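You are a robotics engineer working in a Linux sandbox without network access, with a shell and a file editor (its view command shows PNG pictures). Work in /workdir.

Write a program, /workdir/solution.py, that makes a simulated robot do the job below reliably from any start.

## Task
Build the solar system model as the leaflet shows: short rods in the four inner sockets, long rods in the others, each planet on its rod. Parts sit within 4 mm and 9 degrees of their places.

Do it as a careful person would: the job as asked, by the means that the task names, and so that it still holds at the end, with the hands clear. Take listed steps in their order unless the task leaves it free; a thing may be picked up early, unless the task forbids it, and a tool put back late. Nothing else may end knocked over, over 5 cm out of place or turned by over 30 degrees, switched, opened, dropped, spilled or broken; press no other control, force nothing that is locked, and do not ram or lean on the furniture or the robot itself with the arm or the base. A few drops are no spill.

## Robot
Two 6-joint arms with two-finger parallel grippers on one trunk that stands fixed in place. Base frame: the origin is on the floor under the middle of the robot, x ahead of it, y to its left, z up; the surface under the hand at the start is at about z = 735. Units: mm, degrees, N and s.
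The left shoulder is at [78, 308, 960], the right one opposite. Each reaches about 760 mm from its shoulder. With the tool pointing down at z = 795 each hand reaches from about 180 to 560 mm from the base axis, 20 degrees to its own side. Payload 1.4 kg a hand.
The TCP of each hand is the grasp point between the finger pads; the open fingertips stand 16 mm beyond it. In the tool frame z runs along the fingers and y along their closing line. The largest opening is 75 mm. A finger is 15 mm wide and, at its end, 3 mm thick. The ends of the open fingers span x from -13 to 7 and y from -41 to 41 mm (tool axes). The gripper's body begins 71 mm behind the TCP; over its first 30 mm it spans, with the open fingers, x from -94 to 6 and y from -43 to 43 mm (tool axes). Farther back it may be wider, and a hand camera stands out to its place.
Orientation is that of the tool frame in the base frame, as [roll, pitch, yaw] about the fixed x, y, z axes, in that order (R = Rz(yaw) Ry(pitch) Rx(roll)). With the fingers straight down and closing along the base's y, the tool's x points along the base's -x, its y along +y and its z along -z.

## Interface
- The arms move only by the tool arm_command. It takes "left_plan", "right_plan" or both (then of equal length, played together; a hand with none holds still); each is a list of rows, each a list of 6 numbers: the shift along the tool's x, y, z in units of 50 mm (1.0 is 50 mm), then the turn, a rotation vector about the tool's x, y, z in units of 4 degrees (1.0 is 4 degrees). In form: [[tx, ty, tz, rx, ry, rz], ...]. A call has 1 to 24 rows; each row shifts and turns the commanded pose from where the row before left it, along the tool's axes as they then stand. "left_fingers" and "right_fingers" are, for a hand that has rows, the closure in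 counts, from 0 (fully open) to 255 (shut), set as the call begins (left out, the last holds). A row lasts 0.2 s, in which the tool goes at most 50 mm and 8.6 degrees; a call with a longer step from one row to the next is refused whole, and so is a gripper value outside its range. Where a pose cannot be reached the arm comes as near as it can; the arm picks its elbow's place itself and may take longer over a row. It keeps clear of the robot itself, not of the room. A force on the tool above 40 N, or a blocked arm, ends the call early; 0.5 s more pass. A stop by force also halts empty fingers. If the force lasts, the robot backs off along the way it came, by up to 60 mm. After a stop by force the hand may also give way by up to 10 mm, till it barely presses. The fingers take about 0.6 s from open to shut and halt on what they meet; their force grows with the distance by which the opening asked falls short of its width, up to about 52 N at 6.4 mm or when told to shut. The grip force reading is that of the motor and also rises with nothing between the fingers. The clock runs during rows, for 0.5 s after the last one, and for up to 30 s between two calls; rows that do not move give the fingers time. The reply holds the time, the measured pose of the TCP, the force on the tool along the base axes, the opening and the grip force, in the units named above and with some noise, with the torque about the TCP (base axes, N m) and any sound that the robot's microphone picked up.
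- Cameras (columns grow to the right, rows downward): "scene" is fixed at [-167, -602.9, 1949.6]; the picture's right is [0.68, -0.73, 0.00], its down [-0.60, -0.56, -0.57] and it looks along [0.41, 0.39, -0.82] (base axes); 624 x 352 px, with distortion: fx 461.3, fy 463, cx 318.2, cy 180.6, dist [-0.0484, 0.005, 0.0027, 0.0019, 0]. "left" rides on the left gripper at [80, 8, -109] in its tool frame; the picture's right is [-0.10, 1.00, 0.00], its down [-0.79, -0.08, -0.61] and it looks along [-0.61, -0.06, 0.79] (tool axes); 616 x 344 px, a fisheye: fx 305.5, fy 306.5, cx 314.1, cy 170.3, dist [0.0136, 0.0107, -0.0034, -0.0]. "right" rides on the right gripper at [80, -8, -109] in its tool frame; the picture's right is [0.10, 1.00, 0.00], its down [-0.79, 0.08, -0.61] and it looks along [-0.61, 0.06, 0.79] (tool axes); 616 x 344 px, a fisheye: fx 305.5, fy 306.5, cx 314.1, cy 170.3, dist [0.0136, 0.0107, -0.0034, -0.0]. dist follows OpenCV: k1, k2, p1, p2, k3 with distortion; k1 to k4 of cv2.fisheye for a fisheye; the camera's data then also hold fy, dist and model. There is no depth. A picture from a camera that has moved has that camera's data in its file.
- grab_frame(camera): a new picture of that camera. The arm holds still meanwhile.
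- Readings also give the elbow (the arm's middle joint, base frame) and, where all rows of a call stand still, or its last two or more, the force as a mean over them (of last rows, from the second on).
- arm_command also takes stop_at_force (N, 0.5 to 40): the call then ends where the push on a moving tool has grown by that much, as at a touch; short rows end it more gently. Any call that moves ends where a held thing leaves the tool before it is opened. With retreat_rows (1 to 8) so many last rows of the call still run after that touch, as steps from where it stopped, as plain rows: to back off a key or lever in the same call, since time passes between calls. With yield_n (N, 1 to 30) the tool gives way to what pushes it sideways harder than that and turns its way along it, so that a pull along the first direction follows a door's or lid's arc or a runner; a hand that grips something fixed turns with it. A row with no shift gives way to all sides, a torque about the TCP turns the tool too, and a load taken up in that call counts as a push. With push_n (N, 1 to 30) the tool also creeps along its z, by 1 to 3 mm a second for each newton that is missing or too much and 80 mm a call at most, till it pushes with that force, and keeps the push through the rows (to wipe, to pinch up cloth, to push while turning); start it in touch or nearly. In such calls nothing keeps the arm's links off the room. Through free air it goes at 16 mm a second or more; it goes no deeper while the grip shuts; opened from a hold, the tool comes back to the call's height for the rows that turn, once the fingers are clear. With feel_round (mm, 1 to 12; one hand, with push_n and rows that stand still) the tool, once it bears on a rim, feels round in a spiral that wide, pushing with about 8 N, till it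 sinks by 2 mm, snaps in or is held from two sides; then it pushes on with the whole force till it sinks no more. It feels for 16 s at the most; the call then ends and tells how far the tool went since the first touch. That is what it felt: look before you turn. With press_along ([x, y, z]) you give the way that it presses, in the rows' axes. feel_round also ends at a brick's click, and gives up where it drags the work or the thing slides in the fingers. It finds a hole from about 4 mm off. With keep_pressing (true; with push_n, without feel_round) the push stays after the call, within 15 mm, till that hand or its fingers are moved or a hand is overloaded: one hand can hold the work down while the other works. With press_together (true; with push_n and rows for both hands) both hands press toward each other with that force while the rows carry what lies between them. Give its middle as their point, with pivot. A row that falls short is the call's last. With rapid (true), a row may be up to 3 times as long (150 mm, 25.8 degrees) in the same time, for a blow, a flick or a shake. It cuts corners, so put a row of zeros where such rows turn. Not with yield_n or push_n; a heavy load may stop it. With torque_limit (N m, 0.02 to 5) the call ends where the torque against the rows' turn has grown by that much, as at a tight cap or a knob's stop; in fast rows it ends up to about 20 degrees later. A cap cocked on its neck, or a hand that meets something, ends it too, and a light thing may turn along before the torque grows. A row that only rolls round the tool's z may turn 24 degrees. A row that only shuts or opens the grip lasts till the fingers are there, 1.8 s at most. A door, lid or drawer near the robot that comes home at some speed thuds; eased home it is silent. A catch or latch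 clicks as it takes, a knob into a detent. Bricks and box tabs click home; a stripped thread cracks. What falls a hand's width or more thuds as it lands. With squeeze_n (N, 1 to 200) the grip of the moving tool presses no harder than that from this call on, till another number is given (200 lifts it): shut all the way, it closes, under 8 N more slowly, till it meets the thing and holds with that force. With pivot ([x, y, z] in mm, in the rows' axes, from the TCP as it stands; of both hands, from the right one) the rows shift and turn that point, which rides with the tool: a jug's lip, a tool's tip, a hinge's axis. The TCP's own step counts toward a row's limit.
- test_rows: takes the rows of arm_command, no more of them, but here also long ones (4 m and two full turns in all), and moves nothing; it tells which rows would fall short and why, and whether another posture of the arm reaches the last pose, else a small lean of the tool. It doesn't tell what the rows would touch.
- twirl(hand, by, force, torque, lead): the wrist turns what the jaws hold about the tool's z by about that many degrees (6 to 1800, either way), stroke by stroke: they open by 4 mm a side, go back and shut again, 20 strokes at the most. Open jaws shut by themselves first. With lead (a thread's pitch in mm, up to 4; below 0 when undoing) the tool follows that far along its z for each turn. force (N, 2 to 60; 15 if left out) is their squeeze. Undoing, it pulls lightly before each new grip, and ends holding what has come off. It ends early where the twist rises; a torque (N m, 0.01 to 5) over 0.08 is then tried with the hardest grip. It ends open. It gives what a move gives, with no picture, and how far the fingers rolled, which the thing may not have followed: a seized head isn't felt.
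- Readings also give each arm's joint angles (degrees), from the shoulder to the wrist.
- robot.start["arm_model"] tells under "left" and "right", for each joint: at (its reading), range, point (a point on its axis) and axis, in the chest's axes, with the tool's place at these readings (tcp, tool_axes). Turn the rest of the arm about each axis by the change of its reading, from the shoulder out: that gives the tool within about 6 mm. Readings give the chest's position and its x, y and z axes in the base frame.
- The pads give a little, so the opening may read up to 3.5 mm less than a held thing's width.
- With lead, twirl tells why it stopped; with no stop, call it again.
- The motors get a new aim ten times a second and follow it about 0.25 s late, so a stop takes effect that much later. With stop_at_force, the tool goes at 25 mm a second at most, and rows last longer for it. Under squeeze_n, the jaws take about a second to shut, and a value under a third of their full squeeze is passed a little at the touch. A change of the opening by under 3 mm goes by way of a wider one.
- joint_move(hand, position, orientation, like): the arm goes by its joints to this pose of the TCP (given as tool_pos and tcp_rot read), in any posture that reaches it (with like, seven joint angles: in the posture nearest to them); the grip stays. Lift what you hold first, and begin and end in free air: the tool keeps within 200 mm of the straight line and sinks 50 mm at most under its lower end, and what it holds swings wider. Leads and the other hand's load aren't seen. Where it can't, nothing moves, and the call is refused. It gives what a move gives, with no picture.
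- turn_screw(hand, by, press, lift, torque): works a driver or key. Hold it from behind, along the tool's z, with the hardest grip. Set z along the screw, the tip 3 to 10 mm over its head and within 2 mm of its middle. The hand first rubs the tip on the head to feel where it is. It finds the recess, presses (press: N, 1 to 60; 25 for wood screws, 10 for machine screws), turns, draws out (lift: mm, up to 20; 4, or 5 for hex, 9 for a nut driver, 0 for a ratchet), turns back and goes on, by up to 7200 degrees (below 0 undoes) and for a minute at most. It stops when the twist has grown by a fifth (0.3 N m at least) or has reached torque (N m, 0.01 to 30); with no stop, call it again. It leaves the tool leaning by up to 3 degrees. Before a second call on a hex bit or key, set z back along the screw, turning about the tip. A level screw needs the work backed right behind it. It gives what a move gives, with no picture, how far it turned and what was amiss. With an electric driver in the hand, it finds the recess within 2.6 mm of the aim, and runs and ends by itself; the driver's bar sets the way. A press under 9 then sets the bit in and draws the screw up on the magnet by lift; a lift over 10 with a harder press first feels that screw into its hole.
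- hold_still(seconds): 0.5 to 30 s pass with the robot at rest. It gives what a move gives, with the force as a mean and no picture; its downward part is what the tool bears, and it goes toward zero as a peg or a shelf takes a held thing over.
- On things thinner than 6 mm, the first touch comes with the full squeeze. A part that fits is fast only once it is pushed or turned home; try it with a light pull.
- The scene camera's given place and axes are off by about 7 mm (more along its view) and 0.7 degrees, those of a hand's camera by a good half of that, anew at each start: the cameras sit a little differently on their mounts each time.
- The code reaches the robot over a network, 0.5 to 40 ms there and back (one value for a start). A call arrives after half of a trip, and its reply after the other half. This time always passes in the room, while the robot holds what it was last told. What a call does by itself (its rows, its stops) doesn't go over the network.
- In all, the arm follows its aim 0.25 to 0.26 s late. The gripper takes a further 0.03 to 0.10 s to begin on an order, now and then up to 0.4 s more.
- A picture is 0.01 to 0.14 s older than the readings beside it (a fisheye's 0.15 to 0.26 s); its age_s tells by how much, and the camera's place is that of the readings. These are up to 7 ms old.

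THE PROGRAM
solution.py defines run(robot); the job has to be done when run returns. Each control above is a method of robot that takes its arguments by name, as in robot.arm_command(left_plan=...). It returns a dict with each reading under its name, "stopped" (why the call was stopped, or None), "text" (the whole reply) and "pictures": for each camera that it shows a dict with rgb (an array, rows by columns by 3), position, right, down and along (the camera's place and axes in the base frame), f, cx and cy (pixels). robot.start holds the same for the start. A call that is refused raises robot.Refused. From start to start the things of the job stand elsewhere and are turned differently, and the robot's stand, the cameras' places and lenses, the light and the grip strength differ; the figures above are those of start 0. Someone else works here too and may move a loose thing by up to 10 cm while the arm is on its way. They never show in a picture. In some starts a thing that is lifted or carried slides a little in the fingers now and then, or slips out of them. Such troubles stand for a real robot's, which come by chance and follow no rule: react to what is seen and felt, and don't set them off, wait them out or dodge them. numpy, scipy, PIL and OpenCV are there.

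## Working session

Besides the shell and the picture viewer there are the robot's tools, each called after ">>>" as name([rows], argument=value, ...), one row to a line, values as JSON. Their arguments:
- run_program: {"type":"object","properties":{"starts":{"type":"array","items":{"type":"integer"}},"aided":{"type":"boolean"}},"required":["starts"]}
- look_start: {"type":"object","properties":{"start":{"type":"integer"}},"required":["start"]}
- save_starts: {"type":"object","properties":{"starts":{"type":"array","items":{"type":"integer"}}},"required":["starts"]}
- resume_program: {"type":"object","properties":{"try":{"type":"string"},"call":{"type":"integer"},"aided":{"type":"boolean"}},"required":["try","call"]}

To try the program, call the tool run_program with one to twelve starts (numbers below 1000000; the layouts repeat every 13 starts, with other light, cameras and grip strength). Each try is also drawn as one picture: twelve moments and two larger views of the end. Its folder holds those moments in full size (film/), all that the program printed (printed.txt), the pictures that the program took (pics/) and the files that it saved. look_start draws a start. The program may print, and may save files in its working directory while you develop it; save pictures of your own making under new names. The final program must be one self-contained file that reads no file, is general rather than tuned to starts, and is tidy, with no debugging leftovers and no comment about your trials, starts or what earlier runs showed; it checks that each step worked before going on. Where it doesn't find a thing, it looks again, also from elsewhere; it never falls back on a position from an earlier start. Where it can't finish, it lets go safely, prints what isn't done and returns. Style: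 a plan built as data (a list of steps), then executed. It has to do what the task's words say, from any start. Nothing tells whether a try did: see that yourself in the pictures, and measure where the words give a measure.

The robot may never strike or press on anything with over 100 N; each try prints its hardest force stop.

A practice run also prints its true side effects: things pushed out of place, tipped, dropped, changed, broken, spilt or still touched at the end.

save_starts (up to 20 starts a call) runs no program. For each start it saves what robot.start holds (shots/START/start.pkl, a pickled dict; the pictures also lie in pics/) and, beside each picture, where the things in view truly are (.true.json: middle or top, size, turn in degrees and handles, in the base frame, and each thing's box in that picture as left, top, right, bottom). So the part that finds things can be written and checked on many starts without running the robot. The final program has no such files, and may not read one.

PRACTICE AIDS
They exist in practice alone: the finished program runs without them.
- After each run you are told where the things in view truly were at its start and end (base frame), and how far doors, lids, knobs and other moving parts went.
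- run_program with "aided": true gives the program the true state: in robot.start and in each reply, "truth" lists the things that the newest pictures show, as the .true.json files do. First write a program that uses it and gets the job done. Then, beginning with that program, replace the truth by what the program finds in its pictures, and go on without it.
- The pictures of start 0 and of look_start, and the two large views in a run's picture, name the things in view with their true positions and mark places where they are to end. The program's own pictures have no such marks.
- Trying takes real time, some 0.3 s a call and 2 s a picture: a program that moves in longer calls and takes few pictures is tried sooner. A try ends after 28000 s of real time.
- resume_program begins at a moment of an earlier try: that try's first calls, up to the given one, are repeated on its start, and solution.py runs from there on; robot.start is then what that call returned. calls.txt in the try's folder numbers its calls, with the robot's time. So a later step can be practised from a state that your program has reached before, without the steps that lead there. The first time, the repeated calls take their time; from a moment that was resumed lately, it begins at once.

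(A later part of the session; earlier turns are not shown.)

```bash
cd /workdir; cat src/l_planning.py src/m_job.py
```

```text
# ---------------------------------------------------------------- planning grasps and routes

STANDOFF = 45.0


def turns_about(held_axis, axis, count=36):
    """All the tool's orientations in which an axis of the tool lies along an axis of the room."""
    return spin(axis, np.arange(count) * (2 * np.pi / count)) @ basis(axis) @ basis(held_axis).T


def shortfall(value, enough):
    return np.maximum(1 - value / enough, 0) ** 2


class Room:
    """The obstacles as they stand now."""

    FAR, LEVEL_CREDIT = 30.0, 4.0
    SHELF_FRONT, SHELF_LOW, SHELF_TOP = 163.0, 785.0, 864.0

    def __init__(self, world, without=()):
        self.fixtures = [(fixture, inv(T)) for fixture, T in world.fixtures()]
        self.solids = world.solids(list(without) + [part for part in world.parts if part.bearer in HANDS])
        self.solids += [(np.array([60.0, y, 860]), np.array([60.0, y, 990]), 70.0) for y in (300, -300)]

    def distance(self, points, radii):
        """How far balls stay from everything, up to FAR. Heights are well known, so a fingertip's counts more."""
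        credit = np.where(radii < 5, self.LEVEL_CREDIT, 1)
        d = (points[..., 2] - TABLE - radii) * credit
        for fixture, to_own in self.fixtures:
            aside, above = fixture.gaps(carry(to_own, points))
            d = np.minimum(d, np.maximum(corner_distance(aside, above) - radii, (above - radii) * credit))
        off_shelf = np.maximum(points[..., 2] - self.SHELF_TOP, self.SHELF_LOW - points[..., 2])
        d = np.minimum(d, corner_distance(points[..., 0] - self.SHELF_FRONT, off_shelf) - radii)
        d, radii = np.minimum(d, self.FAR).ravel(), np.broadcast_to(radii, d.shape).ravel()
        x, y, z = points.reshape(-1, 3).T.copy()
        for a, b, radius in self.solids:
            low, high = np.minimum(a, b) - radius - self.FAR, np.maximum(a, b) + radius + self.FAR
            near = np.flatnonzero((z - radii < high[2]) & (x + radii > low[0]) & (x - radii < high[0])
                                  & (y + radii > low[1]) & (y - radii < high[1]))
            v, e = np.stack([x[near], y[near], z[near]], 1) - a, b - a
            v -= np.clip(v @ e / max(e @ e, 1e-9), 0, 1)[:, None] * e
            d[near] = np.minimum(d[near], np.sqrt(np.einsum("ni,ni->n", v, v)) - radius - radii[near])
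        return d.reshape(points.shape[:-1])

    def clearance(self, R, p, balls):
        """How far a set of balls in the tool's axes stays from everything, for arrays of tool poses."""
        return self.distance(p[:, None] + balls[:, :3] @ R.transpose(0, 2, 1), balls[:, 3]).min(1)

    def arm_clearance(self, hand, q):
        return self.distance(hand.chain.forearm(q) + hand.estimate.shift(hand.name), 38.0).min(1)


def awkwardness(hand, room, R, p, width, lift):
    """What it costs to work at each of these poses; infinite where it can't be done.

    The open hand comes and goes along its fingers, and what it holds is lifted or lowered by lift.
    """
    offsets = [-STANDOFF * R[:, :, 2], -0.4 * STANDOFF * R[:, :, 2], np.zeros_like(p) + UP * lift, np.zeros_like(p)]
    spare = np.inf
    for offset in offsets[::2] + offsets[-1:]:
        q = hand.chain.inverse(R, p + offset - hand.estimate.shift(hand.name))
        spare = np.minimum(spare, np.minimum(hand.chain.room(q) + 2,
                                             hand.chain.room(q - hand.estimate.joint_errors(hand.name, q))))
    cost, clear = np.full(len(R), np.inf), np.full(len(R), -1.0)
    good = spare > 3
    clear[good] = room.arm_clearance(hand, q[good])
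    for offset in offsets[::-1]:
        good &= clear > 2
        clear[good] = np.minimum(clear[good], room.clearance(R[good], (p + offset)[good], hand_balls(width)))
    good &= clear > 2
    twist = (q[:, 4] / DEGREE - 90) ** 2 / 90 ** 2 + (q[:, 5] / DEGREE) ** 2 / 150 ** 2
    cost[good] = (12 * shortfall(clear, 9) + 2 * shortfall(clear, 22) + 4 * shortfall(spare, 18) + twist)[good]
    return cost


def hold_axes(part):
    """The ways in which a part's axis may lie in the tool's axes, and what each costs."""
    leans = np.radians(np.arange(-60, 76, 7.5))
    sides = np.radians([0] if part.level_grip else [0, 15, -15, 30, -30, 45, -45, 60, -60])
    lean, side = (a.ravel() for a in np.meshgrid(leans, sides))
    axes = np.stack([-np.sin(lean) * np.cos(side), np.sin(side), -np.cos(lean) * np.cos(side)], 1)
    return axes, (lean / DEGREE - 10) ** 2 / 50 ** 2 + 4 * np.abs(side)


def poses_for(hand, room, held_axes, held_middles, middle, axis, width, lift):
    """For each hold, the tool's poses that bring the part to this place, and what they cost."""
    R = np.array([turns_about(held, axis) for held in held_axes])
    p = middle - np.einsum("nkij,nj->nki", R, held_middles)
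    cost = awkwardness(hand, room, R.reshape(-1, 3, 3), p.reshape(-1, 3), width, lift)
    return R, p, cost.reshape(R.shape[:2])


def plan_route(hand, room, goal, balls):
    """The corners of a low way through free air to these joint angles."""
    chain, limits = hand.chain, hand.chain.limits + np.radians([2, -2])

    def clearance(qs):
        qs = qs + hand.estimate.joint_errors(hand.name, qs)
        poses = np.array([shifted(chain.forward(q)[0], hand.estimate.shift(hand.name)) for q in qs])
        return np.minimum(room.clearance(poses[:, :3, :3], poses[:, :3, 3], balls), room.arm_clearance(hand, qs))

    def raised(q, z):
        T = chain.forward(q)[0]
        return np.clip(chain.solve(shifted(T, UP * (z - T[2, 3]))), *limits.T) if z > T[2, 3] else q

    ends = clearance(np.array([hand.q, goal]))
    best = (-np.inf, None)
    for z, tuck in sorted(itertools.product(TABLE + np.arange(75, 301, 25.0), (0, 0.4, 0.8)),
                          key=lambda option: option[0] + 200 * option[1]):
        first, last = raised(hand.q, z), raised(goal, z)
        between = (first + last) / 2
        between[1:5] += tuck * (np.radians([15, 90, 70, 90]) - between[1:5])
        corners = np.array([hand.q, first, between, last, goal])
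        way = np.vstack([np.linspace(a, b, int(np.abs(b - a).max() / DEGREE / 2) + 2)
                         for a, b in zip(corners, corners[1:])])
        from_ends = np.abs(way[:, None] - corners[[0, -1]]).max(2) / DEGREE
        wanted = np.minimum(22, (ends - 1 + 1.2 * from_ends).min(1))
        margin = (clearance(way) - wanted).min()
        if margin > best[0]:
            best = (margin, corners[1:])
        if margin >= 0:
            break
    if best[0] < -12:
        raise Trouble("there is no free way")
    return best[1]


class Grasp:
    """A way to take a part and bring it somewhere: the tool's axes at both ends and the openings there."""

    def __init__(self, cost=np.inf, hand=None, part=None, held=None, take=None, leave=None, opening=None):
        self.cost, self.hand, self.part = cost, hand, part
        self.held, self.take, self.leave, self.opening = held, take, leave, opening

    def pose(self, world):
        return frame(self.take, self.part.where(world)[0] - self.take @ self.held)


def opening_for(part, spare):
    return min(part.width + spare, OPEN)


def plan_grasp(world, parts, place):
    """The best way to bring one of these like parts upright to a place."""
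    axes, costs = hold_axes(parts[0])
    middles = np.array([parts[0].held_middle(axis) for axis in axes])
    best = Grasp()
    for hand in world.hands.values():
        leaves, _, at_place = poses_for(hand, Room(world), axes, middles, place, UP, opening_for(parts[0], 12), 35)
        fixed = costs + at_place.min(1) + 0.3 * (not hand.busy)
        for part, (spare, extra) in itertools.product(parts, ((16, 0), (8, 3))):
            some = np.flatnonzero(fixed + extra < best.cost)
            if len(some):
                takes, _, at_part = poses_for(hand, Room(world, [part]), axes[some], middles[some],
                                              *part.where(world), opening_for(part, spare), part.depth + 10)
                k = np.argmin(fixed[some] + at_part.min(1))
                i = some[k]
                best = min(best, Grasp(fixed[i] + extra + at_part[k].min(), hand, part, middles[i],
                                       takes[k, at_part[k].argmin()], leaves[i, at_place[i].argmin()],
                                       opening_for(part, spare)), key=lambda grasp: grasp.cost)
    return best


# ---------------------------------------------------------------- the job

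VANTAGES = [("right", (330, -350, 960), 80, 0, OPEN), ("right", (400, -330, 970), 0, 10, 0),
            ("right", (420, -170, 1000), 15, 25, 0), ("right", (330, -70, 980), 25, 5, 0),
            ("left", (350, 90, 980), -20, 5, OPEN), ("left", (340, 260, 990), 0, 5, 0),
            ("left", (420, 130, 1010), -10, 25, 0)]


class Job:
    def __init__(self, robot):
        chest = np.array([0.0, 0.0, 960.0])
        self.estimate = Estimate({name: Chain(robot.start["arm_model"][name], chest) for name in HANDS})
        self.world = World(self.estimate)
        self.hands = self.world.hands = {name: Hand(robot, name, self.estimate) for name in HANDS}
        self.rods, self.planets = kit()
        self.world.parts = self.rods + list(self.planets.values())
        self.standing = {}

    # ---- getting about and looking

    def travel(self, hand, pose, fingers=None, alone=True):
        for other in self.hands.values():
            if alone and other is not hand and other.busy:
                self.park(other)
        hand.busy = True
        balls = np.vstack([hand_balls(max(hand.width, fingers or 0))] + ([hand.load.balls()] if hand.load else []))
        for pace in (1.0, 0.5, 0.5):
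            try:
                hand.glide(plan_route(hand, Room(self.world), hand.joints_for(pose), balls), pace, fingers=fingers)
            except Stopped:
                self.check_load(hand)
            if norm(gap(hand.pose, pose)[:3]) < 5:
                return
        raise Trouble("the arm does not get there")

    def park(self, hand):
        self.travel(hand, frame(aimed(0, 5), [290, 470 * hand.side, 1020]), alone=False)
        hand.busy = False

    def look(self, hand, needed=None):
        view = hand.look()
        for fixture in (BASE, RACK, TRAY):
            if not self.world.track(view, fixture) and fixture is needed:
                raise Trouble(f"the {fixture.name} is not where it was")
        return self.world.place(view)

    def survey(self):
        views = []
        for name, position, yaw, pitch, fingers in VANTAGES:
            self.travel(self.hands[name], frame(aimed(yaw, pitch), position), fingers)
            views.append(self.hands[name].look())
        for name in ("right", "left"):
            own = [view for view in views if view.hand == name]
            self.hands[name].calibrate(own)
            found = sorted(((*self.world.search([view], BASE), view) for view in own), key=lambda hit: -hit[0])
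            for _, pose, view in found:
                anew = not self.estimate.knows(BASE.name)
                if anew:
                    self.estimate.put(BASE.name, pose)
                self.world.track(view, BASE, anew)
        for fixture in (TRAY, RACK, LEAFLET):
            self.estimate.put(fixture.name, self.world.search(views, fixture)[1], 10, 3.5)
            for view in views:
                self.world.track(view, fixture)
        views = [self.world.place(view) for view in views]
        for rod, xy in zip(self.rods, RACK.places):
            rod.put(self.world, RACK.name, carry(self.world.axes(RACK.name), at(xy, RACK.TOP + rod.drop)), UP, True)
        for name in ("Uranus", "Neptune", "Saturn", "Mars", "Jupiter", "Earth", "Mercury", "Venus"):
            pose, sure = search_planet(self.world, views, self.planets[name])
            self.lay(self.planets[name], pose)

    def lay(self, planet, pose):
        on_peg = floor_under(self.world, pose[None, :3, 3])[0] > TABLE + TRAY.TOP + 4
        planet.put(self.world, TRAY.name if on_peg else "table", pose[:3, 3], UP if on_peg else pose[:3, 2], on_peg)

    # ---- taking a part

    def check_load(self, hand):
        if hand.load and abs(hand.width + 1.3 - hand.load.width) > 4:
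            hand.load.bearer, hand.load = None, None
            raise Trouble("the part is not between the fingers")

    def pick(self, grasp):
        hand, part = grasp.hand, grasp.part
        self.travel(hand, shifted(grasp.pose(self.world), -STANDOFF * grasp.take[:, 2]), grasp.opening)
        view = self.look(hand, RACK if part.bearer == RACK.name else None)
        if isinstance(part, Planet):
            pose, sure = measure_planet(self.world, [view], part, *part.where(self.world))
            if sure < 0.2:
                raise Trouble(f"{part.name} is not where it was")
            self.lay(part, pose)
        hand.line(grasp.pose(self.world))
        hand.grip(0)
        self.look(hand)
        part.put(self.world, hand.name, *part.where(self.world))
        part.middle[1] = 0
        if part.level_grip:
            part.axis = unit(part.axis * [1, 0, 1])
        hand.load = part
        self.check_load(hand)
        hand.line(shifted(hand.pose, UP * (part.depth + 12)), 0.15)
        self.watch(hand)

    def watch(self, hand, needed=None):
        """Looks at what the hand holds and at what lies beyond it."""
        self.check_load(hand)
        part, view = hand.load, self.look(hand, needed)
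        middle, axis = part.where(self.world)
        pose, degrees = frame(basis(axis), middle), 3.0 if part.width > 2 * part.radius else 0.1
        fit = fit_part(self.world, view, part, pose, 1.5, degrees)
        if fit.share > 0.5:
            pose = agreed([fit], pose, 0.7, degrees, 0.15)
            part.put(self.world, hand.name, pose[:3, 3], pose[:3, 2])

    # ---- fitting a part

    def place_of(self, part, name):
        """Where the middle of this rod or planet is to end."""
        foot = Base.SOCKET_TOP - Rod.depth
        if isinstance(part, Planet):
            foot += self.standing[name].length - part.depth
        return carry(self.world.axes(BASE.name), at(SOCKETS[name], foot + part.drop))

    def seat(self, hand, R, name):
        part = hand.load
        R = swing(R @ part.axis, UP) @ R

        def pose(height, offset=0):
            return frame(R, self.place_of(part, name) + UP * height + offset - R @ part.middle)

        def miss(offset=0):
            middle, axis = part.where(self.world)
            return middle - axis * part.drop - (self.place_of(part, name) + offset - UP * part.drop)

        self.travel(hand, pose(part.depth + 18))
        self.watch(hand, BASE)
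        side = unit(R[:, 1] * [1, 1, 0])
        strokes = 0
        for ahead, aside in ((0, 0), (0, 0), (1.5, 0), (-1.5, 0), (0, 1.5), (0, -1.5)):
            offset = ahead * np.cross(side, UP) + aside * side
            for count in range(6):
                strokes += 1
                hand.stroke(pose(part.depth + (2.5 if strokes > 1 else 5), offset), max(1 / strokes, 0.35))
                self.watch(hand, BASE)
                if norm(miss(offset)[:2]) < 0.6 + 0.1 * count:
                    break
            way = miss()[2] - part.depth + 5
            if hand.lower(way) > way - 2.5:
                hand.lower(miss()[2] + 3)
                self.watch(hand)
                if miss()[2] < 2.5:
                    return
                hand.line(shifted(hand.pose, UP * (part.depth + 5 - miss()[2])), 0.15, trust=0)
        raise Trouble(f"the {part.name} does not go home")

    def release(self, hand, bearer, fitted):
        part = hand.load
        hand.grip(opening_for(part, 12))
        part.put(self.world, bearer, *part.where(self.world), fitted)
        hand.load = None
        hand.line(shifted(hand.pose, -STANDOFF * hand.pose[:3, 2]))

    def fit(self, parts, name):
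        grasp = plan_grasp(self.world, parts, self.place_of(parts[0], name))
        if grasp.hand is None:
            raise Trouble("there is no way to take it")
        self.pick(grasp)
        self.seat(grasp.hand, grasp.leave, name)
        self.release(grasp.hand, BASE.name, True)
        grasp.part.put(self.world, BASE.name, self.place_of(grasp.part, name), UP, True)
        self.look(grasp.hand)
        return grasp.part

    def stand_rod(self, name, kind):
        self.standing[name] = self.fit([rod for rod in self.rods if rod.name == kind and rod.bearer == "rack"], name)

    def mount_planet(self, name):
        self.fit([self.planets[name]], name)
```

```bash
cd /workdir; cat dev/spy.py dev/p11.py dev/lib.py dev/hook.py dev/v1.py; ls runs | tail -20
```

```text
TN={'small grey':'Mercury','cream':'Venus','blue and green':'Earth','red':'Mars','striped orange':'Jupiter','ringed yellow':'Saturn','teal':'Uranus','dark blue':'Neptune'}
class Spy:
    """dev: counts calls, logs pictures' meta data"""
    def __init__(s,robot): s.robot=robot; s.start=robot.start; s.n=0; s.t=0; s.truth=[]; s.pics=[]; s.job=None; s.depth=0; s.cpu=time.process_time()
    def __getattr__(s,name):
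        def call(**k):
            r=getattr(s.robot,name)(**k); s.n+=1; s.t=r.get('time',s.t)
            if name=='grab_frame': s.truth=r.get('truth') or []; s.data={a:b for a,b in r['pictures'][k['camera']].items() if a!='rgb'}
            if r.get('stopped'): log('   !!',s.n,r['stopped'])
            for l in r.get('text','').splitlines():
                if not l.startswith(('left','right','chest','time','stopped','truth')) and name=='arm_command' and l.strip(): log('   ..',s.n,l[:200])
            return r
        return call
SPY=None
def say(*a): log(f'{SPY.n:4d} {SPY.t:6.0f}'+' '*SPY.depth,*a)
def after(cls,name,post=None,pre=None):
    f=getattr(cls,name) if not isinstance(cls,dict) else cls[name]
    def g(*a,**k):
        if pre: pre(*a,**k)
        SPY.depth+=1
        try: r=f(*a,**k)
        except Trouble as e:
            if not hasattr(e,'said'): e.said=1; say('TROUBLE in',name,e)
            raise
        finally: SPY.depth-=1
        if post: post(r,*a,**k)
        return r
    if isinstance(cls,dict): cls[name]=g
    else: setattr(cls,name,g)
def true_of(part,W):
    n=[t for t in SPY.truth if TN.get(t['name'].replace(' planet',''),t['name'])==part.name]
    if not n or not part.bearer: return ''
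    t=min(n,key=lambda t:norm(t['centre']-part.where(W)[0])); return f"true {t['centre']} tilt {t['tilt']} z {t['foot_top_z']}"
def note_view(v,tag):
    W=SPY.job.world; h=W.hands[v.hand]
    SPY.pics.append(dict(n=SPY.n,tag=tag,hand=v.hand,data=SPY.data,width=v.width,pose=v.pose,mount=W.estimate.mount[v.hand],balance=h.balance,truth=SPY.truth,tools={k:x.pose for k,x in W.hands.items()},
        fixtures={f.name:T for f,T in W.fixtures()},parts=[(p.name,p.bearer,*p.where(W),p.fitted) for p in W.parts if p.bearer]))
def tip_miss(job,h):
    p=h.load; m,a=p.where(job.world); t=m-a*p.drop; B=job.world.axes('base')
    n=min(SOCKETS,key=lambda n:norm((carry(B,at(SOCKETS[n],0))-t)[:2])); d=t-carry(B,at(SOCKETS[n],18+(0 if isinstance(p,Rod) else (60 if n in('Mercury','Venus','Earth','Mars') else 95)-p.depth)))
    side=unit(h.pose[:3,1]*[1,1,0]); return np.array([d@np.cross(side,UP),d@side,d[2]])
def spy_on(robot):
    global SPY
    SPY=Spy(robot); G=globals()
    after(Job,'__init__',lambda r,j,*a:setattr(SPY,'job',j))
    after(Job,'look',lambda v,j,h,*a,**k:note_view(v,sys._getframe(2).f_code.co_name))
    after(Job,'travel',lambda r,j,h,p,*a,**k:say('travel',h.name,p[:3,3].round(0),'err',gap(h.pose,p)[:3]))
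    after(Job,'watch',lambda r,j,h,*a,**k:say('watch',h.load.middle,h.load.axis,'miss',tip_miss(j,h),'w',h.width,true_of(h.load,j.world)))
    after(Hand,'lower',lambda r,h,mm:say(f'lower {mm:.1f} went {r:.1f} miss',tip_miss(SPY.job,h) if h.load else '','F',h.force))
    after(Hand,'line',lambda r,h,p,*a,**k:say('line err',gap(h.pose,p)[:3],'F',h.force))
    after(Hand,'grip',lambda r,h,w:say('grip',w,h.width))
    after(Job,'pick',None,lambda j,g:say('PICK',g.part.name,g.hand.name,f'cost {g.cost:.1f} open {g.opening} pitch {angle(g.take[:,2],-UP):.0f}',g.part.where(j.world)[0].round(0),g.part.bearer))
    after(Job,'release',lambda r,j,h,*a,**k:say('released'))
    after(Job,'seat')
    after(G,'fit_part',lambda f,W,v,p,T,*a,**k:p.bearer in HANDS and say(f'fit {f.hits}/{f.seen}',np.bincount(f.parts),W.hands[p.bearer].pose[:3,:3].T@(f.pose[:3,3]-T[:3,3])))
    after(G,'measure_planet',lambda r,W,V,p,m,*a,**k:say('measure',p.name,len(V),r[0][:3,3],'moved',r[0][:3,3]-m,f'tilt {angle(r[0][:3,2],UP):.0f} sure {r[1]:.2f}',true_of(p,W)))
    return SPY
def spy_end():
    say('END cpu',round(time.process_time()-SPY.cpu)); pickle.dump(dict(pics=SPY.pics),open('log.pkl','wb'))
def run(robot):
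  robot=spy_on(robot); job=Job(robot)
  try:
    job.survey(); N=list(SOCKETS)
    for act,*a in [('stand_rod',n,'short rod') for n in N[:4]]+[('mount_planet',n) for n in N[:4]]+[('stand_rod',n,'long rod') for n in N[4:]]+[('mount_planet',n) for n in N[4:]]:
        say('=====',act,*a)
        try: getattr(job,act)(*a)
        except (Trouble,KeyError) as e:
            for h in job.hands.values():
                if h.load:
                    h.line(shifted(h.pose,UP*30)); p=h.load
                    job.travel(h,frame(aimed(0,10),[330,h.side*470,765 if isinstance(p,Planet) else 830])); job.release(h,'table',False)
    for h in job.hands.values(): job.park(h)
  except Exception: log(traceback.format_exc())
  spy_end()
import glob,pickle,sys,os
_g=globals()
for f in sorted(glob.glob('/workdir/src/[a-y]_*.py')):
    exec(compile(open(f).read(),f,'exec'),_g)
np.set_printoptions(precision=2,suppress=True,linewidth=170)
def load(p): return pickle.load(open(p,'rb'))
def show(pic,pts,s=2,gain=1.3,cols=((0,255,0),(0,0,255),(255,0,255),(255,255,0))):
    im=cv2.resize(np.clip(pic.rgb[...,::-1]*gain,0,255).astype('uint8'),None,fx=s,fy=s,interpolation=cv2.INTER_CUBIC)
    for P,c in zip(pts,cols):
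        for p in np.asarray(P).reshape(-1,2):
            if np.all(np.abs(p)<5000): cv2.circle(im,tuple(int(round(v)) for v in ((p+0.5)*s-0.5)*16),16,c,-1,cv2.LINE_AA,4)
    return im
def grid(ims,cols,out='/workdir/v/a.png'):
    ims=list(ims)
    while len(ims)%cols: ims.append(ims[0]*0)
    cv2.imwrite(out,np.vstack([np.hstack(ims[i:i+cols]) for i in range(0,len(ims),cols)]))
def plot(series,w=300,h=220,title='',lim=None):
    im=np.full((h,w,3),255,'uint8'); A=np.concatenate([np.column_stack(s[:2]) for s in series]); lo,hi=A.min(0),A.max(0)
    if lim is not None: lo,hi=np.array(lim[0],float),np.array(lim[1],float)
    f=lambda p:tuple(int(v) for v in ((p[0]-lo[0])/(hi[0]-lo[0]+1e-9)*(w-20)+10,h-10-(p[1]-lo[1])/(hi[1]-lo[1]+1e-9)*(h-30)))
    cv2.line(im,f((lo[0],0)),f((hi[0],0)),(200,200,200));cv2.line(im,f((0,lo[1])),f((0,hi[1])),(200,200,200))
    for s,c in zip(series,((0,0,255),(255,0,0),(0,160,0),(0,0,0),(255,0,255),(0,160,255))):
        for p in zip(*s[:2]): cv2.circle(im,f(p),2,c,-1)
    cv2.putText(im,f'{title} x{lo[0]:.1f}..{hi[0]:.1f} y{lo[1]:.1f}..{hi[1]:.1f}',(4,12),0,.4,(0,0,0)); cv2.rectangle(im,(0,0),(w-1,h-1),(0,0,0)); return im
SURVEYS=sorted(glob.glob('/workdir/runs/00[78]_start*/log.pkl'),key=lambda f:int(f.split('start')[1].split('/')[0])%13)
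def readpose(r,h): return frame(from_euler(r[h+'_tcp_rot']),r[h+'_tool_pos'])
TN={'small grey':'Mercury','cream':'Venus','blue and green':'Earth','red':'Mars','striped orange':'Jupiter','ringed yellow':'Saturn','teal':'Uranus','dark blue':'Neptune'}
def tname(t): return TN.get(t['name'].replace(' planet',''),t['name'])

import pickle, time, traceback, sys
np.set_printoptions(precision=2,suppress=True,linewidth=200)
_out=open('out.txt','w')
def log(*a):
    _out.write(' '.join(str(x) for x in a)+'\n'); _out.flush()
from lib import *
class H0: pass
def view(e):
    v=Picture(e['data']); v.raw=v.rgb; v.rgb=(v.raw*e['balance']).astype(np.float32); v.pose=e['pose']; return v
def crop(v,pts,c,half=60,s=4,gain=1.5):
    im=show(v,pts,s,gain); x,y=(np.array(c)*s).astype(int); h=half*s
    im=np.pad(im,((h,h),(h,h),(0,0))); x=np.clip(x,0,im.shape[1]-2*h); y=np.clip(y,0,im.shape[0]-2*h); return im[y:y+2*h,x:x+2*h].copy()
if __name__=='__main__':
    L=load(f'/workdir/runs/{sys.argv[1]}/log.pkl'); ims=[]
    for i in map(int,sys.argv[2:]):
        e=L['pics'][i]; v=view(e); T=e['fixtures']['base']; eye=v.pose[:3,3]
        pts=[v.project(carry(T,BASE.outline(carry(inv(T),eye)).points)),[]]
        for n,b,m,a in e['parts']:
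            if b==e['hand'] and 'rod' in n:
                l=30 if 'short' in n else 47.5; pts[1]=v.project(joined(post_outline(eye,m-a*l,m+a*l,4,20,10)).points)
        im=crop(v,pts,v.project(carry(e['tool'],[0,0,30])),50); cv2.putText(im,f"{i} {e['tag']}",(4,14),0,.5,(0,255,255)); ims.append(im)
        print(i,e['tag'],[(t['name'],t['centre'],t['yaw'],t['tilt']) for t in e['truth'] if 'base' in t['name'] or ('rod' in t['name'] and t['centre'][1]<250)],T[:2,3],np.degrees(np.arctan2(T[1,0],T[0,0])))
    grid(ims,4)
008_start18
008_start19
008_start20
008_start21
008_start22
008_start23
008_start24
008_start25
009_start6
010_start8
011_start5
011_start8
012_start5
013_start21
013_start5
014_start21
014_start5
015_start10
015_start5
015_start8
```

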